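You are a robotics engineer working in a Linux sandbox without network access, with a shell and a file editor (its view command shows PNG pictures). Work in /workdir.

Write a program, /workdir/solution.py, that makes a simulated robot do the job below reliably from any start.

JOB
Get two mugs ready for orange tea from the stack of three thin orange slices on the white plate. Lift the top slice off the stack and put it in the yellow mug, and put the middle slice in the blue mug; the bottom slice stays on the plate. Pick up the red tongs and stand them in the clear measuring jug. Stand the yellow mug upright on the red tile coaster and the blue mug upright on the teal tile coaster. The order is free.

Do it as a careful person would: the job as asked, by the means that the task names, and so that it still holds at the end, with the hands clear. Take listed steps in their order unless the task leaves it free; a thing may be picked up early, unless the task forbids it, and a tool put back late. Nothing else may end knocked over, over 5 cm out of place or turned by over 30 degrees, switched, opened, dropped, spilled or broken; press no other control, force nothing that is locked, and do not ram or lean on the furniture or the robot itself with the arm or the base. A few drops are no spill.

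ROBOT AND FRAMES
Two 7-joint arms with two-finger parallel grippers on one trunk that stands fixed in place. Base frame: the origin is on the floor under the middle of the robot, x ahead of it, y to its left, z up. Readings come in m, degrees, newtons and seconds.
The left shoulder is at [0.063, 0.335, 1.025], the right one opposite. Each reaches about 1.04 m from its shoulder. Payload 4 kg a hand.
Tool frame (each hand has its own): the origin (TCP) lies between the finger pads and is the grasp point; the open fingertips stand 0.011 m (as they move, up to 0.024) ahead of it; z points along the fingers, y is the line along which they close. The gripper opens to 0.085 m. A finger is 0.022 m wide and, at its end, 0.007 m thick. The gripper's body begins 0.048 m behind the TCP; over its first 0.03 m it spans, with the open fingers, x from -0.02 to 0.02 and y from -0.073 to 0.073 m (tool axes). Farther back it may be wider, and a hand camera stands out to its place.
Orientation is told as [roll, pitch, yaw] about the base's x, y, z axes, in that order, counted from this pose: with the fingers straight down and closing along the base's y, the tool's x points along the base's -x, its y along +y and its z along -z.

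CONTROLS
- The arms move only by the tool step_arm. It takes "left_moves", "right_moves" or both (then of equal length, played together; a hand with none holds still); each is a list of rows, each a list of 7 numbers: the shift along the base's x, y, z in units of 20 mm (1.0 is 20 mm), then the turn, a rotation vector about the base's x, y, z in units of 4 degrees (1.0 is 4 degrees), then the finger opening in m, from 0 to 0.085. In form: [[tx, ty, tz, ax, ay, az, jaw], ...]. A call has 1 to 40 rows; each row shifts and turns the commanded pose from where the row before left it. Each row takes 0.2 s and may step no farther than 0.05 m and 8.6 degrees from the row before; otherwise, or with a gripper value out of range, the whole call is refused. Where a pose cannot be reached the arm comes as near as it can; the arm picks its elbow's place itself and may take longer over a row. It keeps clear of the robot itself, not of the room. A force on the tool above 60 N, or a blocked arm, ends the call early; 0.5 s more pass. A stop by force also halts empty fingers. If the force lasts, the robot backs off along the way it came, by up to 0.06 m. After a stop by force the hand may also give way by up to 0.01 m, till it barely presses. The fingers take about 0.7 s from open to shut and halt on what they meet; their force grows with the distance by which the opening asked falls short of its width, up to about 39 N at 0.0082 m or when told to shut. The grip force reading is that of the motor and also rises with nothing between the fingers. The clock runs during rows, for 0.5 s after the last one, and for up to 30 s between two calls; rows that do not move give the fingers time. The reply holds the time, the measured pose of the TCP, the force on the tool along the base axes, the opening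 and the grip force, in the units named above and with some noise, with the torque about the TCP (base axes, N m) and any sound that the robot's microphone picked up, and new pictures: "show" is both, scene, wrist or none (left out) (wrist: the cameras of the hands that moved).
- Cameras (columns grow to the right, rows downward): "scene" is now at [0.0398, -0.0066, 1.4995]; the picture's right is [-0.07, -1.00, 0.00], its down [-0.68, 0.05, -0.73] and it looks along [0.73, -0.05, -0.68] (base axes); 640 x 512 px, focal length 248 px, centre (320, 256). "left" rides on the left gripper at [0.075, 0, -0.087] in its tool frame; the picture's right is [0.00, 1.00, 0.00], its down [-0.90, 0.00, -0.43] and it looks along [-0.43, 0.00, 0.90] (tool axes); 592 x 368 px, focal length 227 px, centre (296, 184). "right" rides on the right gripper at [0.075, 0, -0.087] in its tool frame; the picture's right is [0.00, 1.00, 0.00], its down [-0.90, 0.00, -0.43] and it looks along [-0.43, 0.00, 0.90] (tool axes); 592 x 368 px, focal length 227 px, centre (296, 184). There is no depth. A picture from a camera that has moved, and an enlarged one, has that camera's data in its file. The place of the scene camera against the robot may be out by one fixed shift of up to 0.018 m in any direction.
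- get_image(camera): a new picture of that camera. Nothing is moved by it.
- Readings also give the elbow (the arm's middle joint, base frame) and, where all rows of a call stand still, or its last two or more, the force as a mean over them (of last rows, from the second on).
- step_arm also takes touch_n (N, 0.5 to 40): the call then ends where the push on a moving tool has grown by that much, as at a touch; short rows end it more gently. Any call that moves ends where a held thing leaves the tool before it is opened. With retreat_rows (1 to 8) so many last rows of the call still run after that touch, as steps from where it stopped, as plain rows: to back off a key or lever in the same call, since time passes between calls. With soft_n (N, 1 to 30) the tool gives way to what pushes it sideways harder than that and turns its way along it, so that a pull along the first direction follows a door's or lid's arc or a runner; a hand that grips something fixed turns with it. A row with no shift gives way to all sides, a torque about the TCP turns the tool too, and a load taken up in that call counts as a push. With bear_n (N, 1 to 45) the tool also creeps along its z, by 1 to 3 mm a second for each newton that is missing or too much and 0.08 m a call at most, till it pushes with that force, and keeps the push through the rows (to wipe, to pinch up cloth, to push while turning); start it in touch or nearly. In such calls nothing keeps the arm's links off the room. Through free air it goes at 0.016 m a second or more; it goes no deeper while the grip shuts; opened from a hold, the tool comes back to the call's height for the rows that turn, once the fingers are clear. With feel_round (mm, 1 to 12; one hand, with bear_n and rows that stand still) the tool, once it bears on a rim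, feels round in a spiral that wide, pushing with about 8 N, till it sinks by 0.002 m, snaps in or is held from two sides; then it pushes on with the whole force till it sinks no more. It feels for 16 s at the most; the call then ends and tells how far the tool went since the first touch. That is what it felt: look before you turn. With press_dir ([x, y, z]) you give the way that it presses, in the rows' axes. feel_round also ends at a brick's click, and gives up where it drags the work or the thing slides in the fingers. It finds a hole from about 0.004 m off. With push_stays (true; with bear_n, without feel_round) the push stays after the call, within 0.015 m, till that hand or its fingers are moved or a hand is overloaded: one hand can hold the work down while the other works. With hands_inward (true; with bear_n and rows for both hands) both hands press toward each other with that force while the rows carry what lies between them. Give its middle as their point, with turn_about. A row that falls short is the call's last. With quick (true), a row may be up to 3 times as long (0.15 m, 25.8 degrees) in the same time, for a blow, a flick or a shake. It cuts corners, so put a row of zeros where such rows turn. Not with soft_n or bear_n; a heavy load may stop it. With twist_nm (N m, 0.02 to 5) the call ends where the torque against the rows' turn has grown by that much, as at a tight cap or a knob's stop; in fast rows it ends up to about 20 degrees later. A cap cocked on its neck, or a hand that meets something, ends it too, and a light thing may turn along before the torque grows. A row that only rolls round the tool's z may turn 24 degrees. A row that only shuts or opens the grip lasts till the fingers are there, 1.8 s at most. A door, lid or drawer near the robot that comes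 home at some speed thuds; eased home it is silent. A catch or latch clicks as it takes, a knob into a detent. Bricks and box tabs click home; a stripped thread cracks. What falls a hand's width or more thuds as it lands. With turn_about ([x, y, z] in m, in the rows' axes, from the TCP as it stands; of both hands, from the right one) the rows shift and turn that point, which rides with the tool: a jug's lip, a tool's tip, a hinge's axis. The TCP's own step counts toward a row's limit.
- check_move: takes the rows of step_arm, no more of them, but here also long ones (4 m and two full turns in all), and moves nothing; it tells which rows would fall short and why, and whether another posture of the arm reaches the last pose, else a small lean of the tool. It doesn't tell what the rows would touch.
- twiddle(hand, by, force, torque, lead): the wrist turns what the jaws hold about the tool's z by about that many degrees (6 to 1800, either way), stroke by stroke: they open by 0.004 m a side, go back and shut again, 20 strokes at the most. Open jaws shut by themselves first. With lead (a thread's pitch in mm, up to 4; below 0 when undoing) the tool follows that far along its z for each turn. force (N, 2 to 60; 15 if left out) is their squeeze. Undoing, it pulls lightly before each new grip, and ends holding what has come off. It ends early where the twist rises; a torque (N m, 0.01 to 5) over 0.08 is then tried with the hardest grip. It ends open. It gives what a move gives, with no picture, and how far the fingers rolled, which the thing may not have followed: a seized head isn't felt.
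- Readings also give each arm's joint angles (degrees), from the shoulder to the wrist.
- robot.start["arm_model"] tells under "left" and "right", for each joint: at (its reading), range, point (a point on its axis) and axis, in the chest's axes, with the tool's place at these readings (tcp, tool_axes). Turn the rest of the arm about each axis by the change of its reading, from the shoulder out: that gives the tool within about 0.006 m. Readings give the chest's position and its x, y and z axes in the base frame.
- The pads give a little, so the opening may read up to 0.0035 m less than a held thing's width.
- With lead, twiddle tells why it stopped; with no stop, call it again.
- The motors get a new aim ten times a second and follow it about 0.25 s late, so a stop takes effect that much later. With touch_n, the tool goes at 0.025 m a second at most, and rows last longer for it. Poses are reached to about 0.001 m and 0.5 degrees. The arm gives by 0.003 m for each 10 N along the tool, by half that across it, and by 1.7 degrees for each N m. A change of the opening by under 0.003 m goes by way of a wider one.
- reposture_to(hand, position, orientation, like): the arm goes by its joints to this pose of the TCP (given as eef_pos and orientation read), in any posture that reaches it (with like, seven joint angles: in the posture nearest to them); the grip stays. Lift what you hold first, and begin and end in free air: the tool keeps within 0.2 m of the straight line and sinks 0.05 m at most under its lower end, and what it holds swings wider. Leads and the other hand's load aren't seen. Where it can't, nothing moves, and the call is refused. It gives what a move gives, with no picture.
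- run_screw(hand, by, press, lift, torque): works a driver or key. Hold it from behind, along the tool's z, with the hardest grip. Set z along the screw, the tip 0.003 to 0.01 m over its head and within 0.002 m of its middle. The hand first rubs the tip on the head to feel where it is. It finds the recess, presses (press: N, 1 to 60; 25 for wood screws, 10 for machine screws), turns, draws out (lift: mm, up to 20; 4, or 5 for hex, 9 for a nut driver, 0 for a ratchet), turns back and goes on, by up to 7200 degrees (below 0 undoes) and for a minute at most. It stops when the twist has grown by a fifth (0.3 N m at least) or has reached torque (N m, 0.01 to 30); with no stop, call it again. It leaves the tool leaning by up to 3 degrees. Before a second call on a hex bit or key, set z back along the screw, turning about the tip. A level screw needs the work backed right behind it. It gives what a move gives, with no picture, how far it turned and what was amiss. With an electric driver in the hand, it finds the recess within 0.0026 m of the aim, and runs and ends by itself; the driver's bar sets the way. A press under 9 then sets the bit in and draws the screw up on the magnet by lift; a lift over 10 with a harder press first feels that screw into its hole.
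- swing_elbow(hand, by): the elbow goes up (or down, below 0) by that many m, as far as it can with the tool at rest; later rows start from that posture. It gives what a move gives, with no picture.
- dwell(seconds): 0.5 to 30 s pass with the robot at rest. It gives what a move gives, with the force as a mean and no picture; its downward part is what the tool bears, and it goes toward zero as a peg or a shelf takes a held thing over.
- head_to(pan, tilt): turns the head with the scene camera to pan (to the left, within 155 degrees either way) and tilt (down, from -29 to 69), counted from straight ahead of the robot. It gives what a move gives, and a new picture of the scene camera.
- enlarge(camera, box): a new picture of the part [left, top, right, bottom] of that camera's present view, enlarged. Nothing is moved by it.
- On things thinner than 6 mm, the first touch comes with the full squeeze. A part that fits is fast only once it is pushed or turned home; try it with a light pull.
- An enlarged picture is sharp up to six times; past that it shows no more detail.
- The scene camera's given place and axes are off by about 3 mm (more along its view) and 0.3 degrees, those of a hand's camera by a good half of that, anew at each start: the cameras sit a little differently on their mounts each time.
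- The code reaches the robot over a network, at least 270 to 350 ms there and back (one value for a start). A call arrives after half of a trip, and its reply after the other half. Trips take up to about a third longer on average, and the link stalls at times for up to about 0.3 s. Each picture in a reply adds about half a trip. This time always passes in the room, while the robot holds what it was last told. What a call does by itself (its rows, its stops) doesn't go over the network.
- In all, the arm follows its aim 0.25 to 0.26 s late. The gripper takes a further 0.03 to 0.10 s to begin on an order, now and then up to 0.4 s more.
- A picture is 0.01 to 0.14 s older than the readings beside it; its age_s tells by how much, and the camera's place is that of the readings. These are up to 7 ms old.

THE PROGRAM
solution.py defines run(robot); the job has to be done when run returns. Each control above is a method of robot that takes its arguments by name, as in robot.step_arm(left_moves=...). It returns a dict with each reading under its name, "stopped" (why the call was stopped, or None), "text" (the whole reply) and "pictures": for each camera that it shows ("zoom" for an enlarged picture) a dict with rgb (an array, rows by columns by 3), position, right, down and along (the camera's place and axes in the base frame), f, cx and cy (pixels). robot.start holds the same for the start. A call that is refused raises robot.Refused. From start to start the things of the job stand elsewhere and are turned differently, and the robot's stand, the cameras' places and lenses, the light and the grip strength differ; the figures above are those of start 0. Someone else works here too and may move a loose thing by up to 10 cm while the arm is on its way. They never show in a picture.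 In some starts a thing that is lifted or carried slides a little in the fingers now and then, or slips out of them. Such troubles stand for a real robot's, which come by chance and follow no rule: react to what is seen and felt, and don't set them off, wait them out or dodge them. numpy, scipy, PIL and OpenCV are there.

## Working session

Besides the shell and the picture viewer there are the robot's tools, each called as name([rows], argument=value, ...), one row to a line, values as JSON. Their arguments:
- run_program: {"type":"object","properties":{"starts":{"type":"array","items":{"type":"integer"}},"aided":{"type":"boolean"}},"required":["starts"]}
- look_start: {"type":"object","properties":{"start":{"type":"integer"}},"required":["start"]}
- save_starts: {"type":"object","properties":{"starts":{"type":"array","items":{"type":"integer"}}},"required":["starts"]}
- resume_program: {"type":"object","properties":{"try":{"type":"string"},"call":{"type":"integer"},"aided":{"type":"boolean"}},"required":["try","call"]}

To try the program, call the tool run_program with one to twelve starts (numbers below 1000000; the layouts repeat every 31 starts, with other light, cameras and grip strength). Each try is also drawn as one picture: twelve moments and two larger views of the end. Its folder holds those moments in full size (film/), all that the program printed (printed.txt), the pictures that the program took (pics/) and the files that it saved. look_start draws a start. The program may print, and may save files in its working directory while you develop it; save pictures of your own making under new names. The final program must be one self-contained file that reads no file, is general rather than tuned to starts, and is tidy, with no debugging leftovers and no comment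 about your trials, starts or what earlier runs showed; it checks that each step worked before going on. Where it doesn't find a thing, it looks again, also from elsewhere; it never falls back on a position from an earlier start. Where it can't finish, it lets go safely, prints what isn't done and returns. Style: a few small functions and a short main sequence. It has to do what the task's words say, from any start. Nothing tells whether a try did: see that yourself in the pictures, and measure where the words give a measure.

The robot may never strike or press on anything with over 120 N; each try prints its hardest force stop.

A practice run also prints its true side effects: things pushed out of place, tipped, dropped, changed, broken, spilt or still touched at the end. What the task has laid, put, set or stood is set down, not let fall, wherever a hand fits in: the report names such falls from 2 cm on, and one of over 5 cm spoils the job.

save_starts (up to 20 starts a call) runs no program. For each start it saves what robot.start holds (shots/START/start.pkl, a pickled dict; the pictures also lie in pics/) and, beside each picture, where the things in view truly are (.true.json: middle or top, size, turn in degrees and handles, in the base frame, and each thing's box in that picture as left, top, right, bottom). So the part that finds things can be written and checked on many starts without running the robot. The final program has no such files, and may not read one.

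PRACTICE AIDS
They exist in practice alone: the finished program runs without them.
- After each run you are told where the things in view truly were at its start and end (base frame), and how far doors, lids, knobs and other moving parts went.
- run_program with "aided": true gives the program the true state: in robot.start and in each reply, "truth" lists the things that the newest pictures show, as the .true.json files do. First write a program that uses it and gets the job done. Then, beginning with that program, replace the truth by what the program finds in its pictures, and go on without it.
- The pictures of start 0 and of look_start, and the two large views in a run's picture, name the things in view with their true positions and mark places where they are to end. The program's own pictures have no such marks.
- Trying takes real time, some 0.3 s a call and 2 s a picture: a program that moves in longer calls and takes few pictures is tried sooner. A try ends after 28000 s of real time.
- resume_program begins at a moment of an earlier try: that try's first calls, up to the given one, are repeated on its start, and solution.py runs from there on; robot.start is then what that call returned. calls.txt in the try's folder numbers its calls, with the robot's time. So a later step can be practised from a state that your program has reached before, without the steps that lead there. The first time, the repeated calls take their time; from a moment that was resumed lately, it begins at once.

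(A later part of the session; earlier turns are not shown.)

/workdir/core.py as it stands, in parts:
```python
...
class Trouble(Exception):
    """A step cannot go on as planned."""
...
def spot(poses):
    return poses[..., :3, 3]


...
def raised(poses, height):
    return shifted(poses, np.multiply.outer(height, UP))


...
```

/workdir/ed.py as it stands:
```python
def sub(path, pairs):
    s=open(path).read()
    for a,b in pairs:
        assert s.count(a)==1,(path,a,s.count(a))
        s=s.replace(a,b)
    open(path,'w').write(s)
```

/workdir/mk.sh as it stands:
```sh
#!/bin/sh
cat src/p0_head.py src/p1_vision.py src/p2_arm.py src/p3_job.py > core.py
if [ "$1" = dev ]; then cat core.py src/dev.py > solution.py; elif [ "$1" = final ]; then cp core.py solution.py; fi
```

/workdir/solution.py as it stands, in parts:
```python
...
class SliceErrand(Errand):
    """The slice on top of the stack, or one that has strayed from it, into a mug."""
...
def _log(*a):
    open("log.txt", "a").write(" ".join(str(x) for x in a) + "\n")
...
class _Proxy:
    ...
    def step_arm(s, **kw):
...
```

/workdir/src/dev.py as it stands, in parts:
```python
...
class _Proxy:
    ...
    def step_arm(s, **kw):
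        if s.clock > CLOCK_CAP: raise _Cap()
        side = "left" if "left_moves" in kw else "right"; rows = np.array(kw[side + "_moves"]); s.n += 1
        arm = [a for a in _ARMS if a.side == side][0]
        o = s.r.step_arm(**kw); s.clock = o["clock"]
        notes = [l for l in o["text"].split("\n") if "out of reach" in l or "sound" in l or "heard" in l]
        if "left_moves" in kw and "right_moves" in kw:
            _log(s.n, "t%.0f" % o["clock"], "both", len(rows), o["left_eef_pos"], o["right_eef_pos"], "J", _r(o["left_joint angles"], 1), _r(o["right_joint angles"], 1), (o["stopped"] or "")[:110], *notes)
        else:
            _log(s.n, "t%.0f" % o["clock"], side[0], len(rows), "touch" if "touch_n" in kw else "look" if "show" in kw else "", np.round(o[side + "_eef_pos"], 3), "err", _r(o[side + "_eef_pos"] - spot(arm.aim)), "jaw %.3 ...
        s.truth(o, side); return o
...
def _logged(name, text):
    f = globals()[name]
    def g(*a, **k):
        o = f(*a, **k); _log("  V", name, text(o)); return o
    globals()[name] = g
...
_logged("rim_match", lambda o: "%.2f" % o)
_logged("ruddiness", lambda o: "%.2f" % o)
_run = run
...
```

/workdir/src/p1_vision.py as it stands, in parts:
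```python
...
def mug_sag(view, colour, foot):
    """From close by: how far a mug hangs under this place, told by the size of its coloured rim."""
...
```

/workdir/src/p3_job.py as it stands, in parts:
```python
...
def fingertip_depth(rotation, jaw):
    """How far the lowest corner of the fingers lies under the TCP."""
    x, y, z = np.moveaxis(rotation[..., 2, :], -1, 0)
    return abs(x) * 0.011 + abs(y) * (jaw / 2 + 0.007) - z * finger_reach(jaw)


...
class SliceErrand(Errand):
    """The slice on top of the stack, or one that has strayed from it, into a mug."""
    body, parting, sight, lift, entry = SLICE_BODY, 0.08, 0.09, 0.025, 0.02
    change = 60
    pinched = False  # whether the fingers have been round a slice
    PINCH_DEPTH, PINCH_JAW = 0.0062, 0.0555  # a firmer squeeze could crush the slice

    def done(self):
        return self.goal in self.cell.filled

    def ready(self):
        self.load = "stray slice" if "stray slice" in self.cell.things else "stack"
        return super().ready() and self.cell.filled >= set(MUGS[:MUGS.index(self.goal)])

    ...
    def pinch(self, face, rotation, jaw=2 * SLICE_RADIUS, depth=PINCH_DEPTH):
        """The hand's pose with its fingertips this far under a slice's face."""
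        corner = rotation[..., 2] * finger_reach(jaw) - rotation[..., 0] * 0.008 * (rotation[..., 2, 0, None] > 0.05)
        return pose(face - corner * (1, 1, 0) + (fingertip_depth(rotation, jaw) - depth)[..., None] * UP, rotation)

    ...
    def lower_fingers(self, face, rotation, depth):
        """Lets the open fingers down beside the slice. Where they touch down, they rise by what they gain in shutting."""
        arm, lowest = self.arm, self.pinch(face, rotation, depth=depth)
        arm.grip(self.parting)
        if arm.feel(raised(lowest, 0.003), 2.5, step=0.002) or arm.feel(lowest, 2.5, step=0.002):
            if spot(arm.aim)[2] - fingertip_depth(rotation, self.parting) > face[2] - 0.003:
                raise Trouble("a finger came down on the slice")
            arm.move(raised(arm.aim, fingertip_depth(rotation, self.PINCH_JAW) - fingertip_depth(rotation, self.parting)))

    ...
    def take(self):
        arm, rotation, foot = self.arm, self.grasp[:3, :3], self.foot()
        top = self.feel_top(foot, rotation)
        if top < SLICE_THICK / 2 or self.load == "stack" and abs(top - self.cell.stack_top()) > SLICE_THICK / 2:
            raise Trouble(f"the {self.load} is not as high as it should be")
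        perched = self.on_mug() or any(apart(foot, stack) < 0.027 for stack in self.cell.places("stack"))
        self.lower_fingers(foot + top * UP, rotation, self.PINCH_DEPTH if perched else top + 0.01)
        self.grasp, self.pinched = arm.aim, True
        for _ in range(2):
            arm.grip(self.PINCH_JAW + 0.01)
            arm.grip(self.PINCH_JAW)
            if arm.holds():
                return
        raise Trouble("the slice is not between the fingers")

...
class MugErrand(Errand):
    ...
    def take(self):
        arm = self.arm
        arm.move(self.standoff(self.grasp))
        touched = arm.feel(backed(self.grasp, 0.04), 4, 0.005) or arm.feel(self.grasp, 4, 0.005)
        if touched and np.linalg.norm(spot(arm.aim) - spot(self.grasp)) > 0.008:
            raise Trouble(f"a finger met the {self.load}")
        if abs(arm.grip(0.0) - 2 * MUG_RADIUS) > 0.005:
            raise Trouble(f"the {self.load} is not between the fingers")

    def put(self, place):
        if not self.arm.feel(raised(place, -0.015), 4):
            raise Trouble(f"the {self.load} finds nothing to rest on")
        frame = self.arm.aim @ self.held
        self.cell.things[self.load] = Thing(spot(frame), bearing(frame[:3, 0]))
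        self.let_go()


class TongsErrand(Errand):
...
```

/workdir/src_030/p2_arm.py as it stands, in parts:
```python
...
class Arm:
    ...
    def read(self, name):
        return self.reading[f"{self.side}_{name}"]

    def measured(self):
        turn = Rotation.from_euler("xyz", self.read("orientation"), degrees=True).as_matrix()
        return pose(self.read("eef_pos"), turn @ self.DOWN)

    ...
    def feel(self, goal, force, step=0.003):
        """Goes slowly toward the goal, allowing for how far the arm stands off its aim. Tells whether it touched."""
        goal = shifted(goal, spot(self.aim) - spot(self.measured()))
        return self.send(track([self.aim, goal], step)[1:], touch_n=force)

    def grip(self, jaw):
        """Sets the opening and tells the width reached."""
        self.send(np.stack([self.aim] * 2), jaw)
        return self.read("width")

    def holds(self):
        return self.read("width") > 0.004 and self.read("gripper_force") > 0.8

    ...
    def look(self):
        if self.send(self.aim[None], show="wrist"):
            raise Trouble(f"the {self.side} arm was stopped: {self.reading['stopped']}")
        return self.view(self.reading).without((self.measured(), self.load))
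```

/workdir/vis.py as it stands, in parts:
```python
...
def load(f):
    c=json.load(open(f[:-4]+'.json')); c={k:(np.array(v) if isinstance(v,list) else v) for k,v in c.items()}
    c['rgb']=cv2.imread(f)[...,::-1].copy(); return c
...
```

```bash
cd /workdir && python3 - <<'E'
import json,glob,numpy as np
for p in sorted(glob.glob('runs/037_*/pinch.json')):
    D=json.load(open(p))
    print(p[9:17],'v1',[(d[2],d[8]) for d in D if d[0]==1][:6],'v3 g %.1f'%np.median([d[8] for d in D if d[0]==3]), 'noise %.2f'%np.std([d[5]-d[8] for d in D if abs(d[4]-d[7])<.05]))
E
python3 - <<'E'
from ed import sub
sub('src/p2_arm.py',[('''    def holds(self):
        return self.read("width") > 0.004 and self.read("gripper_force") > 0.8''','''    def holds(self, force=0.45):
        return self.read("width") > 0.004 and self.read("gripper_force") > force''')])
sub('src/p3_job.py',[('''    PINCH_DEPTH, PINCH_JAW = 0.0062, 0.0555  # a firmer squeeze could crush the slice''',
'''    PINCH_DEPTH, PINCH_JAWS = 0.0062, (0.0565, 0.0565, 0.0558, 0.055)  # the lightest squeeze first: a slice is soft'''),
('''fingertip_depth(rotation, self.PINCH_JAW) - ''','''fingertip_depth(rotation, self.PINCH_JAWS[0]) - '''),
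('''        for _ in range(2):
            arm.grip(self.PINCH_JAW + 0.01)
            arm.grip(self.PINCH_JAW)
            if arm.holds():
                return''','''        for jaw in self.PINCH_JAWS:
            arm.grip(jaw + 0.01)
            arm.grip(jaw)
            if arm.holds(1.2):
                return'''),
('''            raise Trouble(f"the {self.load} is not between the fingers")

    def put(self, place):
        if not self.arm.feel(raised(place, -0.015), 4):''','''            raise Trouble(f"the {self.load} is not between the fingers")

    def check_hold(self):
        """A mug that has slid down in the fingers would knock against the coaster."""
        super().check_hold()
        if mug_sag(self.arm.look(), self.load.split()[0], spot(self.arm.measured() @ self.held)) > 0.014:
            raise Trouble(f"the {self.load} has slid down in the fingers")

    def put(self, place):
        if not self.arm.feel(raised(place, -0.015), 4):''')])
sub('src/dev.py',[('''_logged("ruddiness"''','''_logged("mug_sag", lambda o: "%.3f" % o)
_logged("ruddiness"'''),('''w %.4f g %.0f"''','''w %.4f g %.1f"''')])
E
```

```text
start140 v1 [(56.5, 2.0), (49.6, 2.6), (49.0, 2.5), (47.3, 4.1), (47.5, 0.7), (46.5, 3.6)] v3 g 11.6 noise 0.46
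start141 v1 [(56.4, 2.1), (56.4, 2.1), (53.4, 0.9), (51.6, 2.3), (51.8, 2.0), (51.1, 4.5)] v3 g 8.8 noise 0.39
start142 v1 [(56.6, 0.4), (50.3, 1.4), (41.2, 5.4), (38.2, 5.3), (37.4, 4.3), (35.7, 3.9)] v3 g 8.7 noise 0.55
start143 v1 [(56.5, 1.5), (55.7, 2.1), (55.6, 2.7), (55.7, 3.0), (55.8, 3.0), (56.0, 2.1)] v3 g 7.5 noise 0.44
start155 v1 [(55.9, 2.2), (56.3, 1.5), (55.9, 2.1), (56.3, 2.4), (56.3, 2.4), (56.5, 2.2)] v3 g 6.5 noise 0.45
start156 v1 [(56.4, 3.2), (56.0, 3.4), (54.5, 2.7), (54.9, 2.1), (54.4, 2.9), (54.4, 2.7)] v3 g 9.9 noise 0.38
start157 v1 [(56.4, 1.3), (54.8, 3.4), (54.4, 1.1), (49.7, 3.2), (48.5, 4.8), (47.0, 4.6)] v3 g 10.8 noise 0.39
start158 v1 [(56.3, 3.8), (53.4, 3.4), (50.5, 2.2), (49.9, 4.1), (47.4, 5.1), (48.0, 0.0)] v3 g 9.9 noise 0.45
start159 v1 [(56.6, 2.4), (56.4, 1.8), (56.6, 2.4), (56.4, 2.3), (56.6, 2.6), (56.6, 2.0)] v3 g 6.8 noise 0.39
start160 v1 [(56.5, 1.2), (53.6, 2.1), (52.6, 2.8), (52.5, 3.3), (52.7, 2.6), (52.6, 2.6)] v3 g 8.8 noise 0.50
```

```bash
cd /workdir; ./mk.sh dev; cat >> solution.py <<'E'


_lf = SliceErrand.lower_fingers
def _stress(self, *a):
    _lf(self, *a); r, side, out = self.cell.robot.r, self.arm.side, []
    for i in range(15):
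        for j in (0.0665, 0.0565):
            o = r.step_arm(**{side + "_moves": [[0, 0, 0, 0, 0, 0, j]] * 2})
        out.append("%.1f/%.1f%s" % (o[side + "_width"] * 1000, o[side + "_gripper_force"], "L" if o["stopped"] else ""))
    _log("  STRESS", *out)
SliceErrand.lower_fingers = _stress
CLOCK_CAP = 1200
E
```

```text
(no output)
```

run_program(starts=[140,142,157,158,161,162,163,164], aided=true)

```text
start 140: the program ran to its end; ended at 805 s after 318 calls; force stops 0; side effects: slice broken; picture: runs/038_start140/film.png
truly, at the start (base frame, m): orange slice middle [0.593, -0.31, 0.9], turned 90.0 degrees; mug middle [0.527, 0.213, 0.92], turned -4.0 degrees; orange slice middle [0.593, -0.31, 0.892], turned 90.0 degrees; mug middle [0.573, -0.046, 0.92], turned 175.0 degrees; tongs middle [0.77, 0.381, 0.89], turned 67.0 degrees; measuring jug middle [0.482, 0.432, 0.947], turned 91.0 degrees; tile coaster middle [0.835, 0.03, 0.879], turned 119.0 degrees; tile coaster middle [0.818, -0.12, 0.879], turned 68.0 degrees
truly, at the end (base frame, m): orange slice middle [0.833, 0.032, 0.893], turned 97.0 degrees; mug middle [0.851, 0.032, 0.928], turned 1.0 degrees; mug middle [0.799, -0.117, 0.928], turned 171.0 degrees; tongs middle [0.511, 0.447, 1.009], turned -112.0 degrees; measuring jug middle [0.482, 0.432, 0.947], turned 91.0 degrees; tile coaster middle [0.835, 0.03, 0.879], turned 119.0 degrees; tile coaster middle [0.818, -0.12, 0.879], turned 68.0 degrees; coffee bag middle [0.62, -0.94, 0.937], turned 75.0 degrees; repellent bottle middle [0.58, 0.685, 0.953], turned 16.0 degrees; candle jar lid middle [0.675, 0.67, 0.97], turned 90.0 degrees; hand gel bottle middle [0.585, 0.61, 0.975], turned -18.0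 degrees; citronella candle jar middle [0.675, 0.67, 0.925], turned 90.0 degrees; tea tin lid middle [0.652, 0.59, 0.948], turned 90.0 degrees; tea tin middle [0.652, 0.59, 0.914], turned 90.0 degrees; rattan tray middle [0.72, 0.64, 0.902], turned -180.0 degrees
truly, parts that move: plate drawer slides from 0 (shut) to 425 (open) mm: 0 at the start, 0 to 0 on the way, 0 at the end; linen top drawer slides from 0 (shut) to 425 (open) mm: 0 at the start, 0 to 0 on the way, 0 at the end
Trouble: the slice is not between the fingers.
Trouble: the left arm fell short or was stopped: stopped in row 17 (left hand): the held thing left the tool; the commanded pose is now the measured one.
Not done: nothing

start 142: the program ran to its end; ended at 945 s after 366 calls; force stops 0; side effects: none; picture: runs/038_start142/film.png
truly, at the start (base frame, m): orange slice middle [0.56, -0.414, 0.9], turned 90.0 degrees; mug middle [0.481, 0.026, 0.92], turned -15.0 degrees; orange slice middle [0.56, -0.414, 0.892], turned 90.0 degrees; mug middle [0.544, -0.174, 0.92], turned 53.0 degrees; tongs middle [0.624, 0.135, 0.89], turned -91.0 degrees; measuring jug middle [0.491, 0.311, 0.947], turned -70.0 degrees; tile coaster middle [0.786, 0.1, 0.879], turned 23.0 degrees; tile coaster middle [0.802, -0.289, 0.879], turned 28.0 degrees
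truly, at the end (base frame, m): orange slice middle [0.786, 0.098, 0.893], turned 92.0 degrees; mug middle [0.804, 0.095, 0.928], turned -12.0 degrees; mug middle [0.816, -0.276, 0.928], turned 46.0 degrees; tongs middle [0.516, 0.352, 1.008], turned -117.0 degrees; measuring jug middle [0.49, 0.311, 0.947], turned -70.0 degrees; tile coaster middle [0.786, 0.1, 0.879], turned 23.0 degrees; tile coaster middle [0.802, -0.289, 0.879], turned 28.0 degrees; coffee bag middle [0.62, -0.94, 0.937], turned 75.0 degrees; repellent bottle middle [0.58, 0.685, 0.953], turned 16.0 degrees; candle jar lid middle [0.675, 0.67, 0.97], turned 90.0 degrees; hand gel bottle middle [0.585, 0.61, 0.975], turned -18.0 degrees; citronella candle jar middle [0.675, 0.67, 0.925], turned 90.0 degrees; tea tin lid middle [0.652, 0.59, 0.948], turned 90.0 degrees; tea tin middle [0.652, 0.59, 0.914], turned 90.0 degrees
truly, parts that move: cutlery top drawer slides from 0 (shut) to 425 (open) mm: 0 at the start, 0 to 0 on the way, 0 at the end; plate drawer slides from 0 (shut) to 425 (open) mm: 0 at the start, 0 to 0 on the way, 0 at the end; linen top drawer slides from 0 (shut) to 425 (open) mm: 0 at the start, 0 to 0 on the way, 0 at the end
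Trouble: the slice is not between the fingers.
Trouble: the tongs are not under the fingers.
Trouble: the tongs do not sit in the hand as planned.
Trouble: the tongs do not sit in the hand as planned.
Not done: nothing

start 157: the program ran to its end; ended at 1160 s after 485 calls; force stops 0; side effects: none; picture: runs/038_start157/film.png
truly, at the start (base frame, m): orange slice middle [0.497, -0.31, 0.9], turned 90.0 degrees; mug middle [0.435, 0.081, 0.92], turned 92.0 degrees; orange slice middle [0.497, -0.31, 0.892], turned 90.0 degrees; mug middle [0.571, 0.007, 0.92], turned 52.0 degrees; tongs middle [0.701, 0.36, 0.89], turned -151.0 degrees; measuring jug middle [0.453, 0.369, 0.947], turned -84.0 degrees; tile coaster middle [0.721, 0.108, 0.879], turned -26.0 degrees; tile coaster middle [0.708, -0.116, 0.879], turned -19.0 degrees; fruit plate middle [0.514, -0.28, 0.884], turned 90.0 degrees; orange slice middle [0.497, -0.31, 0.884], turned 90.0 degrees
truly, at the end (base frame, m): orange slice middle [0.72, 0.108, 0.893], turned 58.0 degrees; mug middle [0.728, 0.123, 0.928], turned 61.0 degrees; mug middle [0.719, -0.099, 0.928], turned 56.0 degrees; tongs middle [0.483, 0.367, 1.006], turned -54.0 degrees; measuring jug middle [0.453, 0.369, 0.947], turned -84.0 degrees; tile coaster middle [0.721, 0.108, 0.879], turned -26.0 degrees; tile coaster middle [0.708, -0.116, 0.879], turned -19.0 degrees; coffee bag middle [0.62, -0.94, 0.937], turned 75.0 degrees; repellent bottle middle [0.58, 0.685, 0.953], turned 16.0 degrees; candle jar lid middle [0.675, 0.67, 0.97], turned 90.0 degrees; hand gel bottle middle [0.585, 0.61, 0.975], turned -18.0 degrees; citronella candle jar middle [0.675, 0.67, 0.925], turned 90.0 degrees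; tea tin lid middle [0.652, 0.59, 0.948], turned 90.0 degrees; tea tin middle [0.652, 0.59, 0.914], turned 90.0 degrees; rattan tray middle [0.72, 0.64, 0.902], turned -180.0 degrees
truly, parts that move: plate drawer slides from 0 (shut) to 425 (open) mm: 0 at the start, 0 to 0 on the way, 0 at the end
Trouble: the slice is not between the fingers.
Trouble: the slice is not between the fingers.
Trouble: the slice is not between the fingers.
Trouble: the hand has lost the stack.
Not done: nothing

start 158: the program ran to its end; ended at 530 s after 212 calls; force stops 0; side effects: none; picture: runs/038_start158/film.png
truly, at the start (base frame, m): orange slice middle [0.56, -0.389, 0.9], turned 90.0 degrees; mug middle [0.547, 0.016, 0.92], turned 112.0 degrees; orange slice middle [0.56, -0.389, 0.892], turned 90.0 degrees; mug middle [0.51, -0.17, 0.92], turned -164.0 degrees; tongs middle [0.599, 0.273, 0.89], turned 108.0 degrees; measuring jug middle [0.455, 0.406, 0.947], turned 87.0 degrees; tile coaster middle [0.699, 0.003, 0.879], turned 84.0 degrees; tile coaster middle [0.845, -0.304, 0.879], turned -95.0 degrees
truly, at the end (base frame, m): orange slice middle [0.698, 0.002, 0.893], turned 84.0 degrees; mug middle [0.692, 0.019, 0.928], turned 108.0 degrees; mug middle [0.827, -0.309, 0.928], turned -164.0 degrees; tongs middle [0.444, 0.425, 1.006], turned 79.0 degrees; measuring jug middle [0.455, 0.405, 0.947], turned 87.0 degrees; tile coaster middle [0.699, 0.003, 0.879], turned 84.0 degrees; tile coaster middle [0.845, -0.304, 0.879], turned -95.0 degrees; coffee bag middle [0.62, -0.94, 0.937], turned 75.0 degrees; repellent bottle middle [0.58, 0.685, 0.953], turned 16.0 degrees; candle jar lid middle [0.675, 0.67,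 0.97], turned 90.0 degrees; hand gel bottle middle [0.585, 0.61, 0.975], turned -18.0 degrees; citronella candle jar middle [0.675, 0.67, 0.925], turned 90.0 degrees; tea tin lid middle [0.652, 0.59, 0.948], turned 90.0 degrees; tea tin middle [0.652, 0.59, 0.914], turned 90.0 degrees; rattan tray middle [0.72, 0.64, 0.902], turned -180.0 degrees
truly, parts that move: cutlery top drawer slides from 0 (shut) to 425 (open) mm: 0 at the start, 0 to 0 on the way, 0 at the end; plate drawer slides from 0 (shut) to 425 (open) mm: 0 at the start, 0 to 0 on the way, 0 at the end; linen top drawer slides from 0 (shut) to 425 (open) mm: 0 at the start, 0 to 0 on the way, 0 at the end
Not done: nothing

start 161: the program ran to its end; ended at 550 s after 214 calls; force stops 0; side effects: none; picture: runs/038_start161/film.png
truly, at the start (base frame, m): orange slice middle [0.56, -0.461, 0.9], turned 90.0 degrees; mug middle [0.511, -0.053, 0.92], turned -70.0 degrees; orange slice middle [0.56, -0.461, 0.892], turned 90.0 degrees; mug middle [0.477, -0.231, 0.92], turned -44.0 degrees; tongs middle [0.748, 0.238, 0.89], turned 177.0 degrees; measuring jug middle [0.52, 0.135, 0.947], turned -89.0 degrees; tile coaster middle [0.677, -0.241, 0.879], turned 55.0 degrees; tile coaster middle [0.844, -0.119, 0.879], turned 34.0 degrees; fruit plate middle [0.577, -0.431, 0.884], turned 90.0 degrees; orange slice middle [0.56, -0.461, 0.884], turned 90.0 degrees
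truly, at the end (base frame, m): mug middle [0.68, -0.258, 0.928], turned -75.0 degrees; mug middle [0.861, -0.124, 0.928], turned -12.0 degrees; tongs middle [0.538, 0.121, 1.006], turned -87.0 degrees; measuring jug middle [0.52, 0.136, 0.947], turned -88.0 degrees; tile coaster middle [0.677, -0.241, 0.879], turned 55.0 degrees; tile coaster middle [0.844, -0.119, 0.879], turned 34.0 degrees; coffee bag middle [0.62, -0.99, 0.937], turned 75.0 degrees; repellent bottle middle [0.58, 0.635, 0.953], turned 16.0 degrees; candle jar lid middle [0.675, 0.62, 0.97], turned 90.0 degrees; hand gel bottle middle [0.585, 0.56, 0.975], turned -18.0 degrees; citronella candle jar middle [0.675, 0.62, 0.925], turned 90.0 degrees; tea tin lid middle [0.652, 0.54, 0.948], turned 90.0 degrees
truly, parts that move: cutlery top drawer slides from 0 (shut) to 425 (open) mm: 0 at the start, 0 to 0 on the way, 0 at the end; plate drawer slides from 0 (shut) to 425 (open) mm: 0 at the start, 0 to 0 on the way, 0 at the end
Not done: nothing

start 162: the program ran to its end; ended at 882 s after 357 calls; force stops 0; side effects: none; picture: runs/038_start162/film.png
truly, at the start (base frame, m): orange slice middle [0.56, -0.452, 0.9], turned 90.0 degrees; mug middle [0.454, 0.057, 0.92], turned 14.0 degrees; orange slice middle [0.56, -0.452, 0.892], turned 90.0 degrees; mug middle [0.507, -0.169, 0.92], turned -132.0 degrees; tongs middle [0.64, -0.043, 0.89], turned 176.0 degrees; measuring jug middle [0.54, 0.381, 0.947], turned -91.0 degrees; tile coaster middle [0.734, 0.064, 0.879], turned 170.0 degrees; tile coaster middle [0.681, -0.18, 0.879], turned -4.0 degrees
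truly, at the end (base frame, m): orange slice middle [0.731, 0.061, 0.893], turned 103.0 degrees; mug middle [0.749, 0.066, 0.928], turned 14.0 degrees; mug middle [0.668, -0.194, 0.928], turned -135.0 degrees; tongs middle [0.569, 0.379, 1.006], turned -55.0 degrees; measuring jug middle [0.539, 0.382, 0.947], turned -91.0 degrees; tile coaster middle [0.734, 0.064, 0.879], turned 170.0 degrees; tile coaster middle [0.681, -0.18, 0.879], turned -4.0 degrees; coffee bag middle [0.62, -0.94, 0.937], turned 75.0 degrees; repellent bottle middle [0.58, 0.685, 0.953], turned 16.0 degrees; candle jar lid middle [0.675, 0.67, 0.97], turned 90.0 degrees; hand gel bottle middle [0.585, 0.61, 0.975], turned -18.0 degrees; citronella candle jar middle [0.675, 0.67, 0.925], turned 90.0 degrees; tea tin lid middle [0.652, 0.59, 0.948], turned 90.0 degrees; tea tin middle [0.652, 0.59, 0.914], turned 90.0 degrees; rattan tray middle [0.72, 0.64, 0.902], turned -180.0 degrees
truly, parts that move: cutlery top drawer slides from 0 (shut) to 425 (open) mm: 0 at the start, 0 to 0 on the way, 0 at the end; plate drawer slides from 0 (shut) to 425 (open) mm: 0 at the start, 0 to 0 on the way, 0 at the end
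Trouble: the right arm fell short or was stopped: stopped in row 1 (right hand): the held thing left the tool; the commanded pose is now the measured one.
Trouble: the slice is not between the fingers.
Not done: nothing

start 163: the program ran to its end; ended at 628 s after 239 calls; force stops 0; side effects: none; picture: runs/038_start163/film.png
truly, at the start (base frame, m): orange slice middle [0.503, -0.41, 0.9], turned 90.0 degrees; mug middle [0.45, 0.008, 0.92], turned 90.0 degrees; orange slice middle [0.503, -0.41, 0.892], turned 90.0 degrees; mug middle [0.49, -0.137, 0.92], turned -114.0 degrees; tongs middle [0.788, 0.313, 0.89], turned -154.0 degrees; measuring jug middle [0.466, 0.187, 0.947], turned 75.0 degrees; tile coaster middle [0.818, -0.044, 0.879], turned -116.0 degrees; tile coaster middle [0.659, -0.042, 0.879], turned 32.0 degrees; fruit plate middle [0.52, -0.38, 0.884], turned 90.0 degrees
truly, at the end (base frame, m): orange slice middle [0.816, -0.043, 0.893], turned 44.0 degrees; mug middle [0.828, -0.031, 0.928], turned 46.0 degrees; orange slice middle [0.659, -0.043, 0.893], turned 90.0 degrees; mug middle [0.652, -0.06, 0.928], turned -115.0 degrees; tongs middle [0.471, 0.205, 1.006], turned 48.0 degrees; measuring jug middle [0.464, 0.185, 0.947], turned 75.0 degrees; tile coaster middle [0.818, -0.044, 0.879], turned -116.0 degrees; tile coaster middle [0.659, -0.042, 0.879], turned 32.0 degrees; coffee bag middle [0.62, -1.04, 0.937], turned 75.0 degrees; repellent bottle middle [0.58, 0.585, 0.953], turned 16.0 degrees; candle jar lid middle [0.675, 0.57, 0.97], turned 90.0 degrees; hand gel bottle middle [0.585, 0.51, 0.975], turned -18.0 degrees
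truly, parts that move: plate drawer slides from 0 (shut) to 425 (open) mm: 0 at the start, 0 to 0 on the way, 0 at the end; cutlery top drawer slides from 0 (shut) to 425 (open) mm: 0 at the start, 0 to 0 on the way, 0 at the end; linen top drawer slides from 0 (shut) to 425 (open) mm: 0 at the start, 0 to 0 on the way, 0 at the end
Trouble: the tongs are not under the fingers.
Not done: nothing

start 164: the program ran to its end; ended at 570 s after 222 calls; force stops 0; side effects: none; picture: runs/038_start164/film.png
truly, at the start (base frame, m): orange slice middle [0.56, -0.264, 0.9], turned 90.0 degrees; mug middle [0.506, 0.269, 0.92], turned 176.0 degrees; orange slice middle [0.56, -0.264, 0.892], turned 90.0 degrees; mug middle [0.502, 0.018, 0.92], turned -17.0 degrees; tongs middle [0.735, 0.322, 0.89], turned 5.0 degrees; measuring jug middle [0.474, 0.435, 0.947], turned 90.0 degrees; tile coaster middle [0.857, -0.066, 0.879], turned -50.0 degrees; tile coaster middle [0.798, 0.098, 0.879], turned 37.0 degrees; orange slice middle [0.56, -0.264, 0.884], turned 90.0 degrees; fruit plate middle [0.577, -0.234, 0.884], turned 90.0 degrees
truly, at the end (base frame, m): mug middle [0.839, -0.062, 0.928], turned 165.0 degrees; orange slice middle [0.797, 0.097, 0.893], turned 90.0 degrees; mug middle [0.814, 0.091, 0.928], turned -18.0 degrees; tongs middle [0.489, 0.458, 1.008], turned -90.0 degrees; measuring jug middle [0.474, 0.434, 0.947], turned 90.0 degrees; tile coaster middle [0.857, -0.066, 0.879], turned -50.0 degrees; tile coaster middle [0.798, 0.098, 0.879], turned 37.0 degrees; coffee bag middle [0.62, -0.94, 0.937], turned 75.0 degrees; repellent bottle middle [0.58, 0.685, 0.953], turned 16.0 degrees; candle jar lid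 middle [0.675, 0.67, 0.97], turned 90.0 degrees; hand gel bottle middle [0.585, 0.61, 0.975], turned -18.0 degrees; citronella candle jar middle [0.675, 0.67, 0.925], turned 90.0 degrees; tea tin lid middle [0.652, 0.59, 0.948], turned 90.0 degrees; tea tin middle [0.652, 0.59, 0.914], turned 90.0 degrees; rattan tray middle [0.72, 0.64, 0.902], turned -180.0 degrees
truly, parts that move: plate drawer slides from 0 (shut) to 425 (open) mm: 0 at the start, 0 to 0 on the way, 0 at the end; linen top drawer slides from 0 (shut) to 425 (open) mm: 0 at the start, 0 to 0 on the way, 0 at the end
Not done: nothing
```

```bash
cd /workdir; for s in 140 142 157 158 161 162 163 164; do echo "== $s"; grep -E "STRESS|TROUBLE|jaw 0.05[56] w .* $|jaw 0.05[56] .*stopped|mug_sag|fit_tongs" runs/038_start$s/log.txt | awk '/^[0-9]/{ if ($4==2) printf "{%s %s/%s%s} ", $1, gensub(/.* w 0.0([0-9]+) .*/,"\\1",1), gensub(/.* g ([0-9.]+) .*/,"\\1",1), (/stopped/?"L":""); next} /mug_sag|fit_tongs/{printf "%s ", gensub(/ +V | [0-9.]+s$/,"","g"); next} {print ""; print substr($0,1,200)}'; echo; done
```

```text
== 140

  STRESS 56.8/2.7 56.8/3.0 57.5/1.6 56.9/3.7 57.1/2.3 56.8/3.8 56.8/3.4 57.4/2.1 57.2/3.7 57.1/2.3 58.2/0.0L 56.8/0.1 56.8/0.0 56.6/0.0 57.0/0.0
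{24 561/0.6} {26 557/1.3} 
  STRESS 56.9/0.0L 56.8/0.8 56.9/0.1 56.9/0.0 56.8/0.0 57.0/0.1 56.9/0.1 56.7/0.0 56.8/0.1 57.1/0.1 57.0/0.1 56.9/0.1 56.8/0.0 56.9/0.0 57.0/0.2
{61 564/0.4} {63 548/0.1L} 
TROUBLE the slice is not between the fingers

  STRESS 56.7/1.7 55.9/2.5 57.3/1.4 60.8/0.0L 56.5/0.1 56.5/0.1 56.3/0.0 56.1/0.0 56.5/0.0 56.3/0.0 56.4/0.0 56.2/0.2 56.4/0.2 56.5/0.0 56.6/0.0
{98 561/1.4} mug_sag 0.000 mug_sag 0.000 mug_sag 0.000 mug_sag 0.000 fit_tongs 1 0.002 m0.99 fit_tongs 0 0.004 m1.00 
TROUBLE the left arm fell short or was stopped: stopped in row 17 (left hand): the held thing left the tool; the commanded pose is now the measured one

TROUBLE the left arm fell short or was stopped: None
fit_tongs 1 0.000 m0.92 fit_tongs 0 0.002 m1.00 fit_tongs 0 0.002 m1.00 
== 142

  STRESS 57.7/2.6 57.5/3.3 56.7/0.0L 57.1/0.0 56.8/0.1 56.6/0.0 56.5/0.1 56.7/0.2 56.4/0.1 56.7/0.0 56.9/0.0 56.8/0.0 56.9/0.0 56.7/0.1 56.7/0.0
{24 563/0.6} {26 554/0.8} 
TROUBLE the slice is not between the fingers

  STRESS 56.0/3.8 57.4/1.1 57.3/1.2 56.8/1.7 56.1/3.5 55.6/3.8 56.8/1.3 57.2/0.8 56.2/3.2 57.2/1.6 57.4/1.3 56.6/1.8 57.4/0.8 57.4/0.9 56.7/1.6
{61 553/3.7} 
  STRESS 57.1/1.9 56.8/4.0 57.3/2.6 57.1/3.9 57.6/2.8 57.4/3.4 56.8/3.5 57.4/2.4 56.6/3.3 56.7/3.9 57.3/2.6 56.8/4.3 57.5/1.9 56.8/4.1 57.2/2.2
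mug_sag 0.000 mug_sag 0.000 mug_sag 0.000 mug_sag 0.000 fit_tongs 1 0.014 m-0.74 
TROUBLE the tongs are not under the fingers
fit_tongs 1 0.006 m0.94 fit_tongs 0 0.046 m0.90 
TROUBLE the tongs do not sit in the hand as planned
fit_tongs 1 0.006 m0.95 fit_tongs 0 0.054 m0.90 
TROUBLE the tongs do not sit in the hand as planned
fit_tongs 1 0.002 m1.00 fit_tongs 0 0.008 m1.00 fit_tongs 0 0.008 m0.88 
== 157

  STRESS 56.8/3.6 57.7/2.2 57.2/2.8 57.5/3.7 57.5/2.3 57.1/2.8 56.7/4.2 57.1/3.4 57.1/4.0 57.5/2.9 57.0/3.4 56.6/3.2 57.5/3.1 57.3/2.9 56.5/0.1L
{24 562/1.0} {26 557/1.0} 
TROUBLE the slice is not between the fingers

  STRESS 57.0/2.3 57.1/3.1 57.0/4.0 57.2/2.4 56.5/0.1L 56.4/0.1 56.5/0.1 56.3/0.0 56.3/0.0 56.5/0.0 56.3/0.0 56.4/0.1 56.4/0.1 56.3/0.0 56.5/0.0
{61 566/0.0} {63 556/1.2} 
TROUBLE the slice is not between the fingers

  STRESS 57.8/0.6 56.7/1.7 57.0/0.7 57.1/0.5 57.4/0.0 56.8/0.8 56.9/0.7 57.0/0.9 57.2/0.7 57.6/0.5 57.0/0.8 56.9/0.0 57.2/0.2 57.3/1.0 56.8/1.2
{98 567/1.4L} 
  STRESS 57.3/2.3 56.7/4.1 57.3/2.4 56.8/4.1 57.1/3.0 56.6/4.2 57.3/2.3 57.3/0.0L 57.1/0.1 57.1/0.0 57.1/0.1 57.4/0.1 57.2/0.2 57.3/0.1 57.2/0.1
{133 565/1.0} {135 558/0.9} 
TROUBLE the slice is not between the fingers

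  STRESS 57.5/1.4 59.0/0.0L 56.4/0.8 56.6/0.7 56.3/0.5 56.3/0.0 56.5/0.1 56.5/0.1 56.4/0.1 56.9/0.2 56.9/0.1 56.8/0.0 56.8/0.1 56.7/0.0 56.9/0.1
{170 559/0.6} {172 557/2.0} 
TROUBLE the hand has lost the stack

  STRESS 56.9/0.6 57.3/1.4 56.7/1.3 57.2/1.6 57.0/1.0 56.9/0.9 57.2/0.9 57.4/1.7 56.9/1.3 57.1/1.1 57.7/1.2 56.8/0.9 57.1/0.8 57.5/1.0 56.7/1.1
mug_sag 0.004 mug_sag 0.004 mug_sag 0.000 mug_sag 0.000 fit_tongs 1 0.002 m0.95 fit_tongs 0 0.006 m0.99 fit_tongs 0 0.004 m1.00 
== 158

  STRESS 57.5/1.9 56.9/2.9 57.7/1.9 57.1/2.6 57.0/3.0 57.3/2.3 56.8/3.1 57.0/2.5 57.2/2.0 57.0/3.6 57.2/2.4 56.7/3.2 57.3/2.2 56.9/3.3 57.2/1.9

  STRESS 57.5/3.3 57.6/3.6 57.1/3.2 57.5/3.9 58.2/2.4 57.6/3.0 57.5/3.1 57.7/2.1 57.7/3.0 57.4/2.5 57.2/3.3 57.3/3.3 57.4/2.4 57.8/3.0 57.3/3.5
mug_sag 0.000 mug_sag 0.000 mug_sag 0.000 mug_sag 0.000 fit_tongs 1 0.002 m1.00 fit_tongs 0 0.002 m0.99 fit_tongs 0 0.002 m0.99 
== 161

  STRESS 57.1/2.3 56.9/2.7 57.3/2.2 57.3/2.0 58.0/1.0L 57.2/1.6 57.1/1.1L 57.5/1.2 56.6/1.3 57.0/1.3 57.5/1.0 57.1/1.0 57.7/0.8 56.7/1.1 57.1/0.5

  STRESS 57.7/2.3 57.2/2.2 56.7/2.9 57.7/1.5 57.2/2.3 56.7/3.4 57.7/2.2 57.3/1.7 56.7/3.4 57.6/2.2 57.3/1.8 57.2/3.4 57.9/1.8 57.0/2.0 56.8/3.0
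mug_sag 0.000 mug_sag 0.000 mug_sag 0.000 mug_sag 0.000 fit_tongs 1 0.006 m0.97 fit_tongs 0 0.002 m0.99 fit_tongs 0 0.002 m0.99 
== 162

  STRESS 57.0/2.6L 57.0/0.4L 57.3/0.3 56.9/0.0 56.5/0.9 56.9/0.6 57.2/0.5 57.4/0.6 57.3/0.8 56.8/1.3 56.8/1.5 57.0/0.2 57.1/0.5 57.6/0.4 56.8/1.1
{24 564/1.0} {26 549/18.8} 
TROUBLE the right arm fell short or was stopped: stopped in row 1 (right hand): the held thing left the tool; the commanded pose is now the measured one

  STRESS 56.9/1.8L 57.3/1.5 56.4/0.2L 56.6/0.2 56.8/0.0 56.4/0.1 56.9/0.1 56.9/0.1 56.6/0.1 56.8/0.1 56.8/0.1 56.8/0.1 56.8/0.2 56.8/0.0 56.7/0.1
{62 563/0.8} {64 556/1.3} 
  STRESS 57.2/2.6 57.3/3.1L 57.3/2.2L 56.2/0.1 56.7/0.1 56.9/0.0 56.6/0.1 56.9/0.1 56.6/0.0 56.8/0.0 56.8/0.1 56.8/0.0 56.7/0.1 56.8/0.0 56.9/0.0
{99 558/0.9} {101 554/1.1} 
TROUBLE the slice is not between the fingers

  STRESS 56.8/3.3 57.1/2.3 57.3/2.3 57.0/0.9L 56.9/0.7 57.3/0.5 57.1/0.3 56.9/1.2 57.4/1.4 57.1/0.2 57.2/0.2 57.0/1.0 57.0/1.1 57.0/0.4 57.3/0.4
{136 568/2.0} mug_sag 0.000 mug_sag 0.000 mug_sag 0.000 mug_sag 0.000 fit_tongs 1 0.000 m0.93 fit_tongs 0 0.006 m0.98 fit_tongs 0 0.006 m1.00 
== 163

  STRESS 56.8/4.2 57.2/2.6 57.0/3.4 56.3/0.0L 56.8/0.2 56.7/0.0 56.9/0.1 56.9/0.0 56.9/0.0 57.0/0.1 56.5/0.1 56.6/0.1 56.8/0.0 56.8/0.0 56.9/0.0
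{24 559/1.3} 
  STRESS 57.3/1.6L 57.1/0.7 57.6/1.1 57.0/1.4 57.3/1.4 57.9/0.7 57.0/1.2 56.9/1.2 57.2/0.9 56.6/1.1 56.9/1.2 57.4/0.7 57.6/1.3 57.0/1.7 56.9/1.1
mug_sag 0.000 mug_sag 0.000 mug_sag 0.000 mug_sag 0.000 fit_tongs 1 0.080 m-0.74 
TROUBLE the tongs are not under the fingers
fit_tongs 1 0.004 m1.00 fit_tongs 0 0.004 m1.00 fit_tongs 0 0.004 m1.00 
== 164

  STRESS 57.4/1.8 56.9/2.3 57.5/1.8 57.2/2.1 57.2/2.8L 57.4/2.6L 56.5/0.0L 56.6/0.1 56.7/0.0 56.8/0.0 57.0/0.0 56.5/0.1 57.1/0.1 56.7/0.1 57.2/0.1
{24 566/1.1} {26 559/1.9} 
  STRESS 57.3/0.0L 57.2/0.1 57.4/0.0 57.2/0.1 56.3/0.7 56.9/0.2 56.6/1.0 57.1/0.7 57.3/0.7 57.2/0.5 57.2/0.1 57.2/0.1 57.5/0.0 57.1/0.1 57.2/0.0
{61 558/1.7} mug_sag 0.000 mug_sag 0.000 mug_sag 0.000 mug_sag 0.000 fit_tongs 1 0.000 m0.99 fit_tongs 0 0.006 m1.00 fit_tongs 0 0.006 m1.00 
```

```bash
cd /workdir && python3 lg.py 038_start157 171 178 | grep -v "^ F" | cut -c1-170; echo ======; awk '/ERRAND the tongs/{p=1} p' runs/038_start142/log.txt | grep -E "ERRAND|PLAN|TROUBLE|T tongs|fit_tongs|jaw 0.0[01]|F tongs .*d\[" | sed 's/ J \[[^]]*\]//; s/  */ /g' | cut -c1-150 | head -70
```

```text
171 t714 r 2 [ 0.498 -0.31 0.908] err [0.2 -0.0 -0.8] jaw 0.065 w 0.0646 g 0.1 F [0 0 -0]
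172 t716 r 2 [ 0.498 -0.31 0.908] err [0.2 -0.0 -0.6] jaw 0.055 w 0.0557 g 2.0 F [0 0 -0]
173 t718 r 5 [ 0.499 -0.31 0.934] err [0.5 -0.3 -0.3] jaw 0.055 w 0.0549 g 0.0 F [-0 0 0]
TROUBLE the hand has lost the stack
174 t720 r 2 [ 0.499 -0.31 0.934] err [0.5 -0.3 -0.4] jaw 0.080 w 0.0801 g 0.1 F [1 0 1]
175 t723 r 12 [ 0.424 -0.309 1.007] err [0.3 0.8 -1.7] jaw 0.080 w 0.0801 g 0.1 F [-0 0 0]
 PLACE [ 0.559 -0.009 0.995] az0 t8 xaz0 0.0s
176 t726 r 11 [ 0.498 -0.008 1.069] err [1.2 0.8 -1.3] jaw 0.080 w 0.0801 g 0.1 F [-1 0 0]
177 t727 r 1 look [ 0.498 -0.009 1.069] err [1.2 0.2 -1.1] jaw 0.080 w 0.0801 g 0.1 F [-0 0 -0]
 V ruddiness 0.03
178 t729 r 1 [ 0.498 -0.009 1.069] err [1.2 0.3 -1.2] jaw 0.085 w 0.0847 g 0.0 F [-1 0 0]
======
ERRAND the tongs in the jug
 PLAN left 2.41 [0.61 0.177 0.906] az-91 t15 xaz-91 0.3s
 PLAN right 4.09 [0.609 0.099 0.906] az89 t25 xaz-91 0.3s
 F tongs [0.6095 0.1362 0.875 ] -92 m0.92 d[0.2 3.7 0.0] 0.3s
 PLAN left 2.50 [0.611 0.181 0.906] az-92 t15 xaz-92 0.5s
 F tongs [0.6096 0.14 0.875 ] -92 m0.79 d[0.1 3.8 0.0] 0.3s
 PLAN left 2.51 [0.611 0.185 0.906] az-92 t15 xaz-92 0.6s
 T tongs [0.652, 0.089, 0.89] yaw -103.0 tilt 0 [0.875, 0.905] tool [76.9 -42.4 73.1]
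 V fit_tongs 1 0.014 m-0.74 0.05s
TROUBLE the tongs are not under the fingers
 F tongs [0.6113 0.1275 0.875 ] 77 m0.37 d[1.6 -12.5 0.0] 0.3s
 F tongs [0.6385 0.0889 0.875 ] -102 m0.98 d[28.8 -51.1 0.0] 0.3s
ERRAND the tongs in the jug
 PLAN left 2.09 [0.65 0.141 0.905] az-102 t35 xaz78 0.3s
 PLAN right 4.41 [0.632 0.06 0.906] az78 t15 xaz-102 0.3s
 F tongs [0.6385 0.0849 0.875 ] -103 m0.83 d[0.1 -4.1 0.0] 0.1s
 PLAN left 2.12 [0.65 0.136 0.905] az-103 t35 xaz77 0.3s
 F tongs [0.6381 0.0853 0.875 ] -102 m0.81 d[-0.4 0.4 0.0] 0.2s
 PLAN left 2.10 [0.65 0.137 0.905] az-102 t35 xaz78 0.3s
 V fit_tongs 1 0.006 m0.94 0.03s
196 t693 l 5 [0.651 0.138 0.907] err [0.8 0.7 0.5] jaw 0.014 w 0.0146 g 5.8 F [1 -1 3] 
 T tongs [0.64, 0.092, 0.89] yaw -110.0 tilt 0 [0.875, 0.905] tool [-29.2 -0.6 40.7]
197 t695 l 2 [0.65 0.138 0.907] err [0.4 0.7 0.5] jaw 0.000 w 0.0131 g 37.7 F [2 -0 2] 
 T tongs [0.638, 0.092, 0.89] yaw -110.0 tilt 0 [0.875, 0.905] tool [-29.4 -2.1 40.9]
198 t697 l 6 [0.651 0.137 0.946] err [1.5 -0.2 -0.5] jaw 0.000 w 0.0131 g 38.2 F [-1 -1 -1] 
 T tongs [0.639, 0.091, 0.929] yaw -110.0 tilt 0 [0.914, 0.944] tool [-29.6 -2.1 40.9]
199 t698 l 1 look [0.651 0.137 0.946] err [1.4 -0.1 -0.6] jaw 0.000 w 0.0131 g 38.3 F [0 -0 -1] 
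 V fit_tongs 0 0.046 m0.90 0.05s
TROUBLE the tongs do not sit in the hand as planned
200 t700 l 4 [0.65 0.138 0.945] err [0.6 1.2 -0.3] jaw 0.000 w 0.0131 g 37.5 F [-0 0 -1] 
201 t704 l 18 touch [0.65 0.136 0.906] err [1.3 0.5 10.8] jaw 0.000 w 0.0131 g 37.4 F [-1 -0 0] stopped in row 16 (left hand): the force on the tool c
 T tongs [0.638, 0.09, 0.89] yaw -110.0 tilt 0 [0.875, 0.905] tool [-29.6 -1.9 40.9]
 T tongs [0.654, 0.088, 0.89] yaw -102.0 tilt 0 [0.875, 0.905] tool [-29.0 14.2 40.2]
 F tongs [0.6402 0.0872 0.875 ] -102 m0.98 d[2.0 1.9 0.0] 0.2s
ERRAND the tongs in the jug
 PLAN left 3.10 [0.651 0.139 0.905] az-102 t35 xaz78 0.3s
 PLAN right 4.40 [0.633 0.054 0.906] az78 t25 xaz-102 0.3s
 F tongs [0.6407 0.0836 0.875 ] -102 m0.81 d[0.5 -3.6 0.0] 0.2s
 PLAN left 3.14 [0.652 0.135 0.905] az-102 t35 xaz78 0.3s
 F tongs [0.6402 0.0836 0.875 ] -102 m0.80 d[-0.5 0.0 0.0] 0.2s
 PLAN left 3.11 [0.652 0.135 0.905] az-102 t35 xaz78 0.4s
 V fit_tongs 1 0.006 m0.95 0.07s
226 t787 l 5 [0.65 0.136 0.908] err [0.6 0.5 -0.0] jaw 0.014 w 0.0148 g 5.3 F [-0 0 2] 
 T tongs [0.64, 0.091, 0.89] yaw -109.0 tilt 0 [0.875, 0.905] tool [-27.6 -0.7 40.5]
227 t788 l 2 [0.65 0.136 0.908] err [0.6 0.5 -0.0] jaw 0.000 w 0.0126 g 37.5 F [-1 0 1] 
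228 t790 l 6 [0.651 0.136 0.948] err [0.8 0.5 -0.0] jaw 0.000 w 0.0126 g 36.9 F [-0 1 -1] 
 T tongs [0.639, 0.091, 0.93] yaw -110.0 tilt 0 [0.915, 0.946] tool [-27.7 -1.8 40.7]
229 t791 l 1 look [0.65 0.136 0.947] err [0.7 0.5 -0.2] jaw 0.000 w 0.0126 g 37.4 F [-1 0 -1] 
 V fit_tongs 0 0.054 m0.90 0.03s
TROUBLE the tongs do not sit in the hand as planned
230 t794 l 4 [0.652 0.137 0.944] err [0.5 1.5 -1.2] jaw 0.000 w 0.0126 g 37.9 F [-0 0 -1] 
 T tongs [0.64, 0.092, 0.927] yaw -110.0 tilt 0 [0.911, 0.943] tool [-28.1 -2.3 40.7]
231 t797 l 18 touch [0.652 0.136 0.908] err [0.5 1.7 10.9] jaw 0.000 w 0.0126 g 37.4 F [-1 -1 0] stopped in row 15 (left hand): the force on the tool 
 T tongs [0.64, 0.091, 0.89] yaw -110.0 tilt 0 [0.875, 0.905] tool [-27.6 -1.9 40.7]
 T tongs [0.657, 0.087, 0.89] yaw -101.0 tilt 0 [0.875, 0.905] tool [-28.0 15.5 40.7]
 F tongs [0.6432 0.0869 0.875 ] -100 m0.98 d[3.0 3.2 0.0] 0.2s
ERRAND the tongs in the jug
 PLAN left 3.20 [0.653 0.139 0.905] az-100 t35 xaz-100 0.3s
 PLAN right 4.31 [0.637 0.054 0.906] az80 t25 xaz-100 0.3s
 F tongs [0.6428 0.0884 0.875 ] -101 m0.90 d[-0.4 1.5 0.0] 0.1s
 PLAN left 3.24 [0.653 0.14 0.905] az-101 t35 xaz-101 0.3s
 F tongs [0.6428 0.0885 0.875 ] -101 m0.93 d[0.0 0.1 0.0] 0.2s
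 PLAN left 3.22 [0.653 0.14 0.905] az-101 t35 xaz-101 0.3s
 V fit_tongs 1 0.002 m1.00 0.03s
256 t881 l 5 [0.655 0.142 0.905] err [0.6 1.6 0.2] jaw 0.014 w 0.0156 g 5.6 F [1 -0 3] 
 T tongs [0.644, 0.089, 0.89] yaw -108.0 tilt 0 [0.875, 0.905] tool [36.0 0.6 43.6]
257 t883 l 2 [0.654 0.142 0.905] err [0.1 1.6 0.2] jaw 0.000 w 0.0131 g 35.4 F [0 -0 3] 
 T tongs [0.642, 0.09, 0.89] yaw -108.0 tilt 0 [0.875, 0.905] tool [35.7 2.2 43.0]
258 t885 l 6 [0.654 0.142 0.944] err [-0.5 1.6 -0.2] jaw 0.000 w 0.0131 g 35.1 F [0 1 -1] 
 T tongs [0.642, 0.09, 0.929] yaw -108.0 tilt 0 [0.914, 0.945] tool [35.4 1.6 43.3]
```

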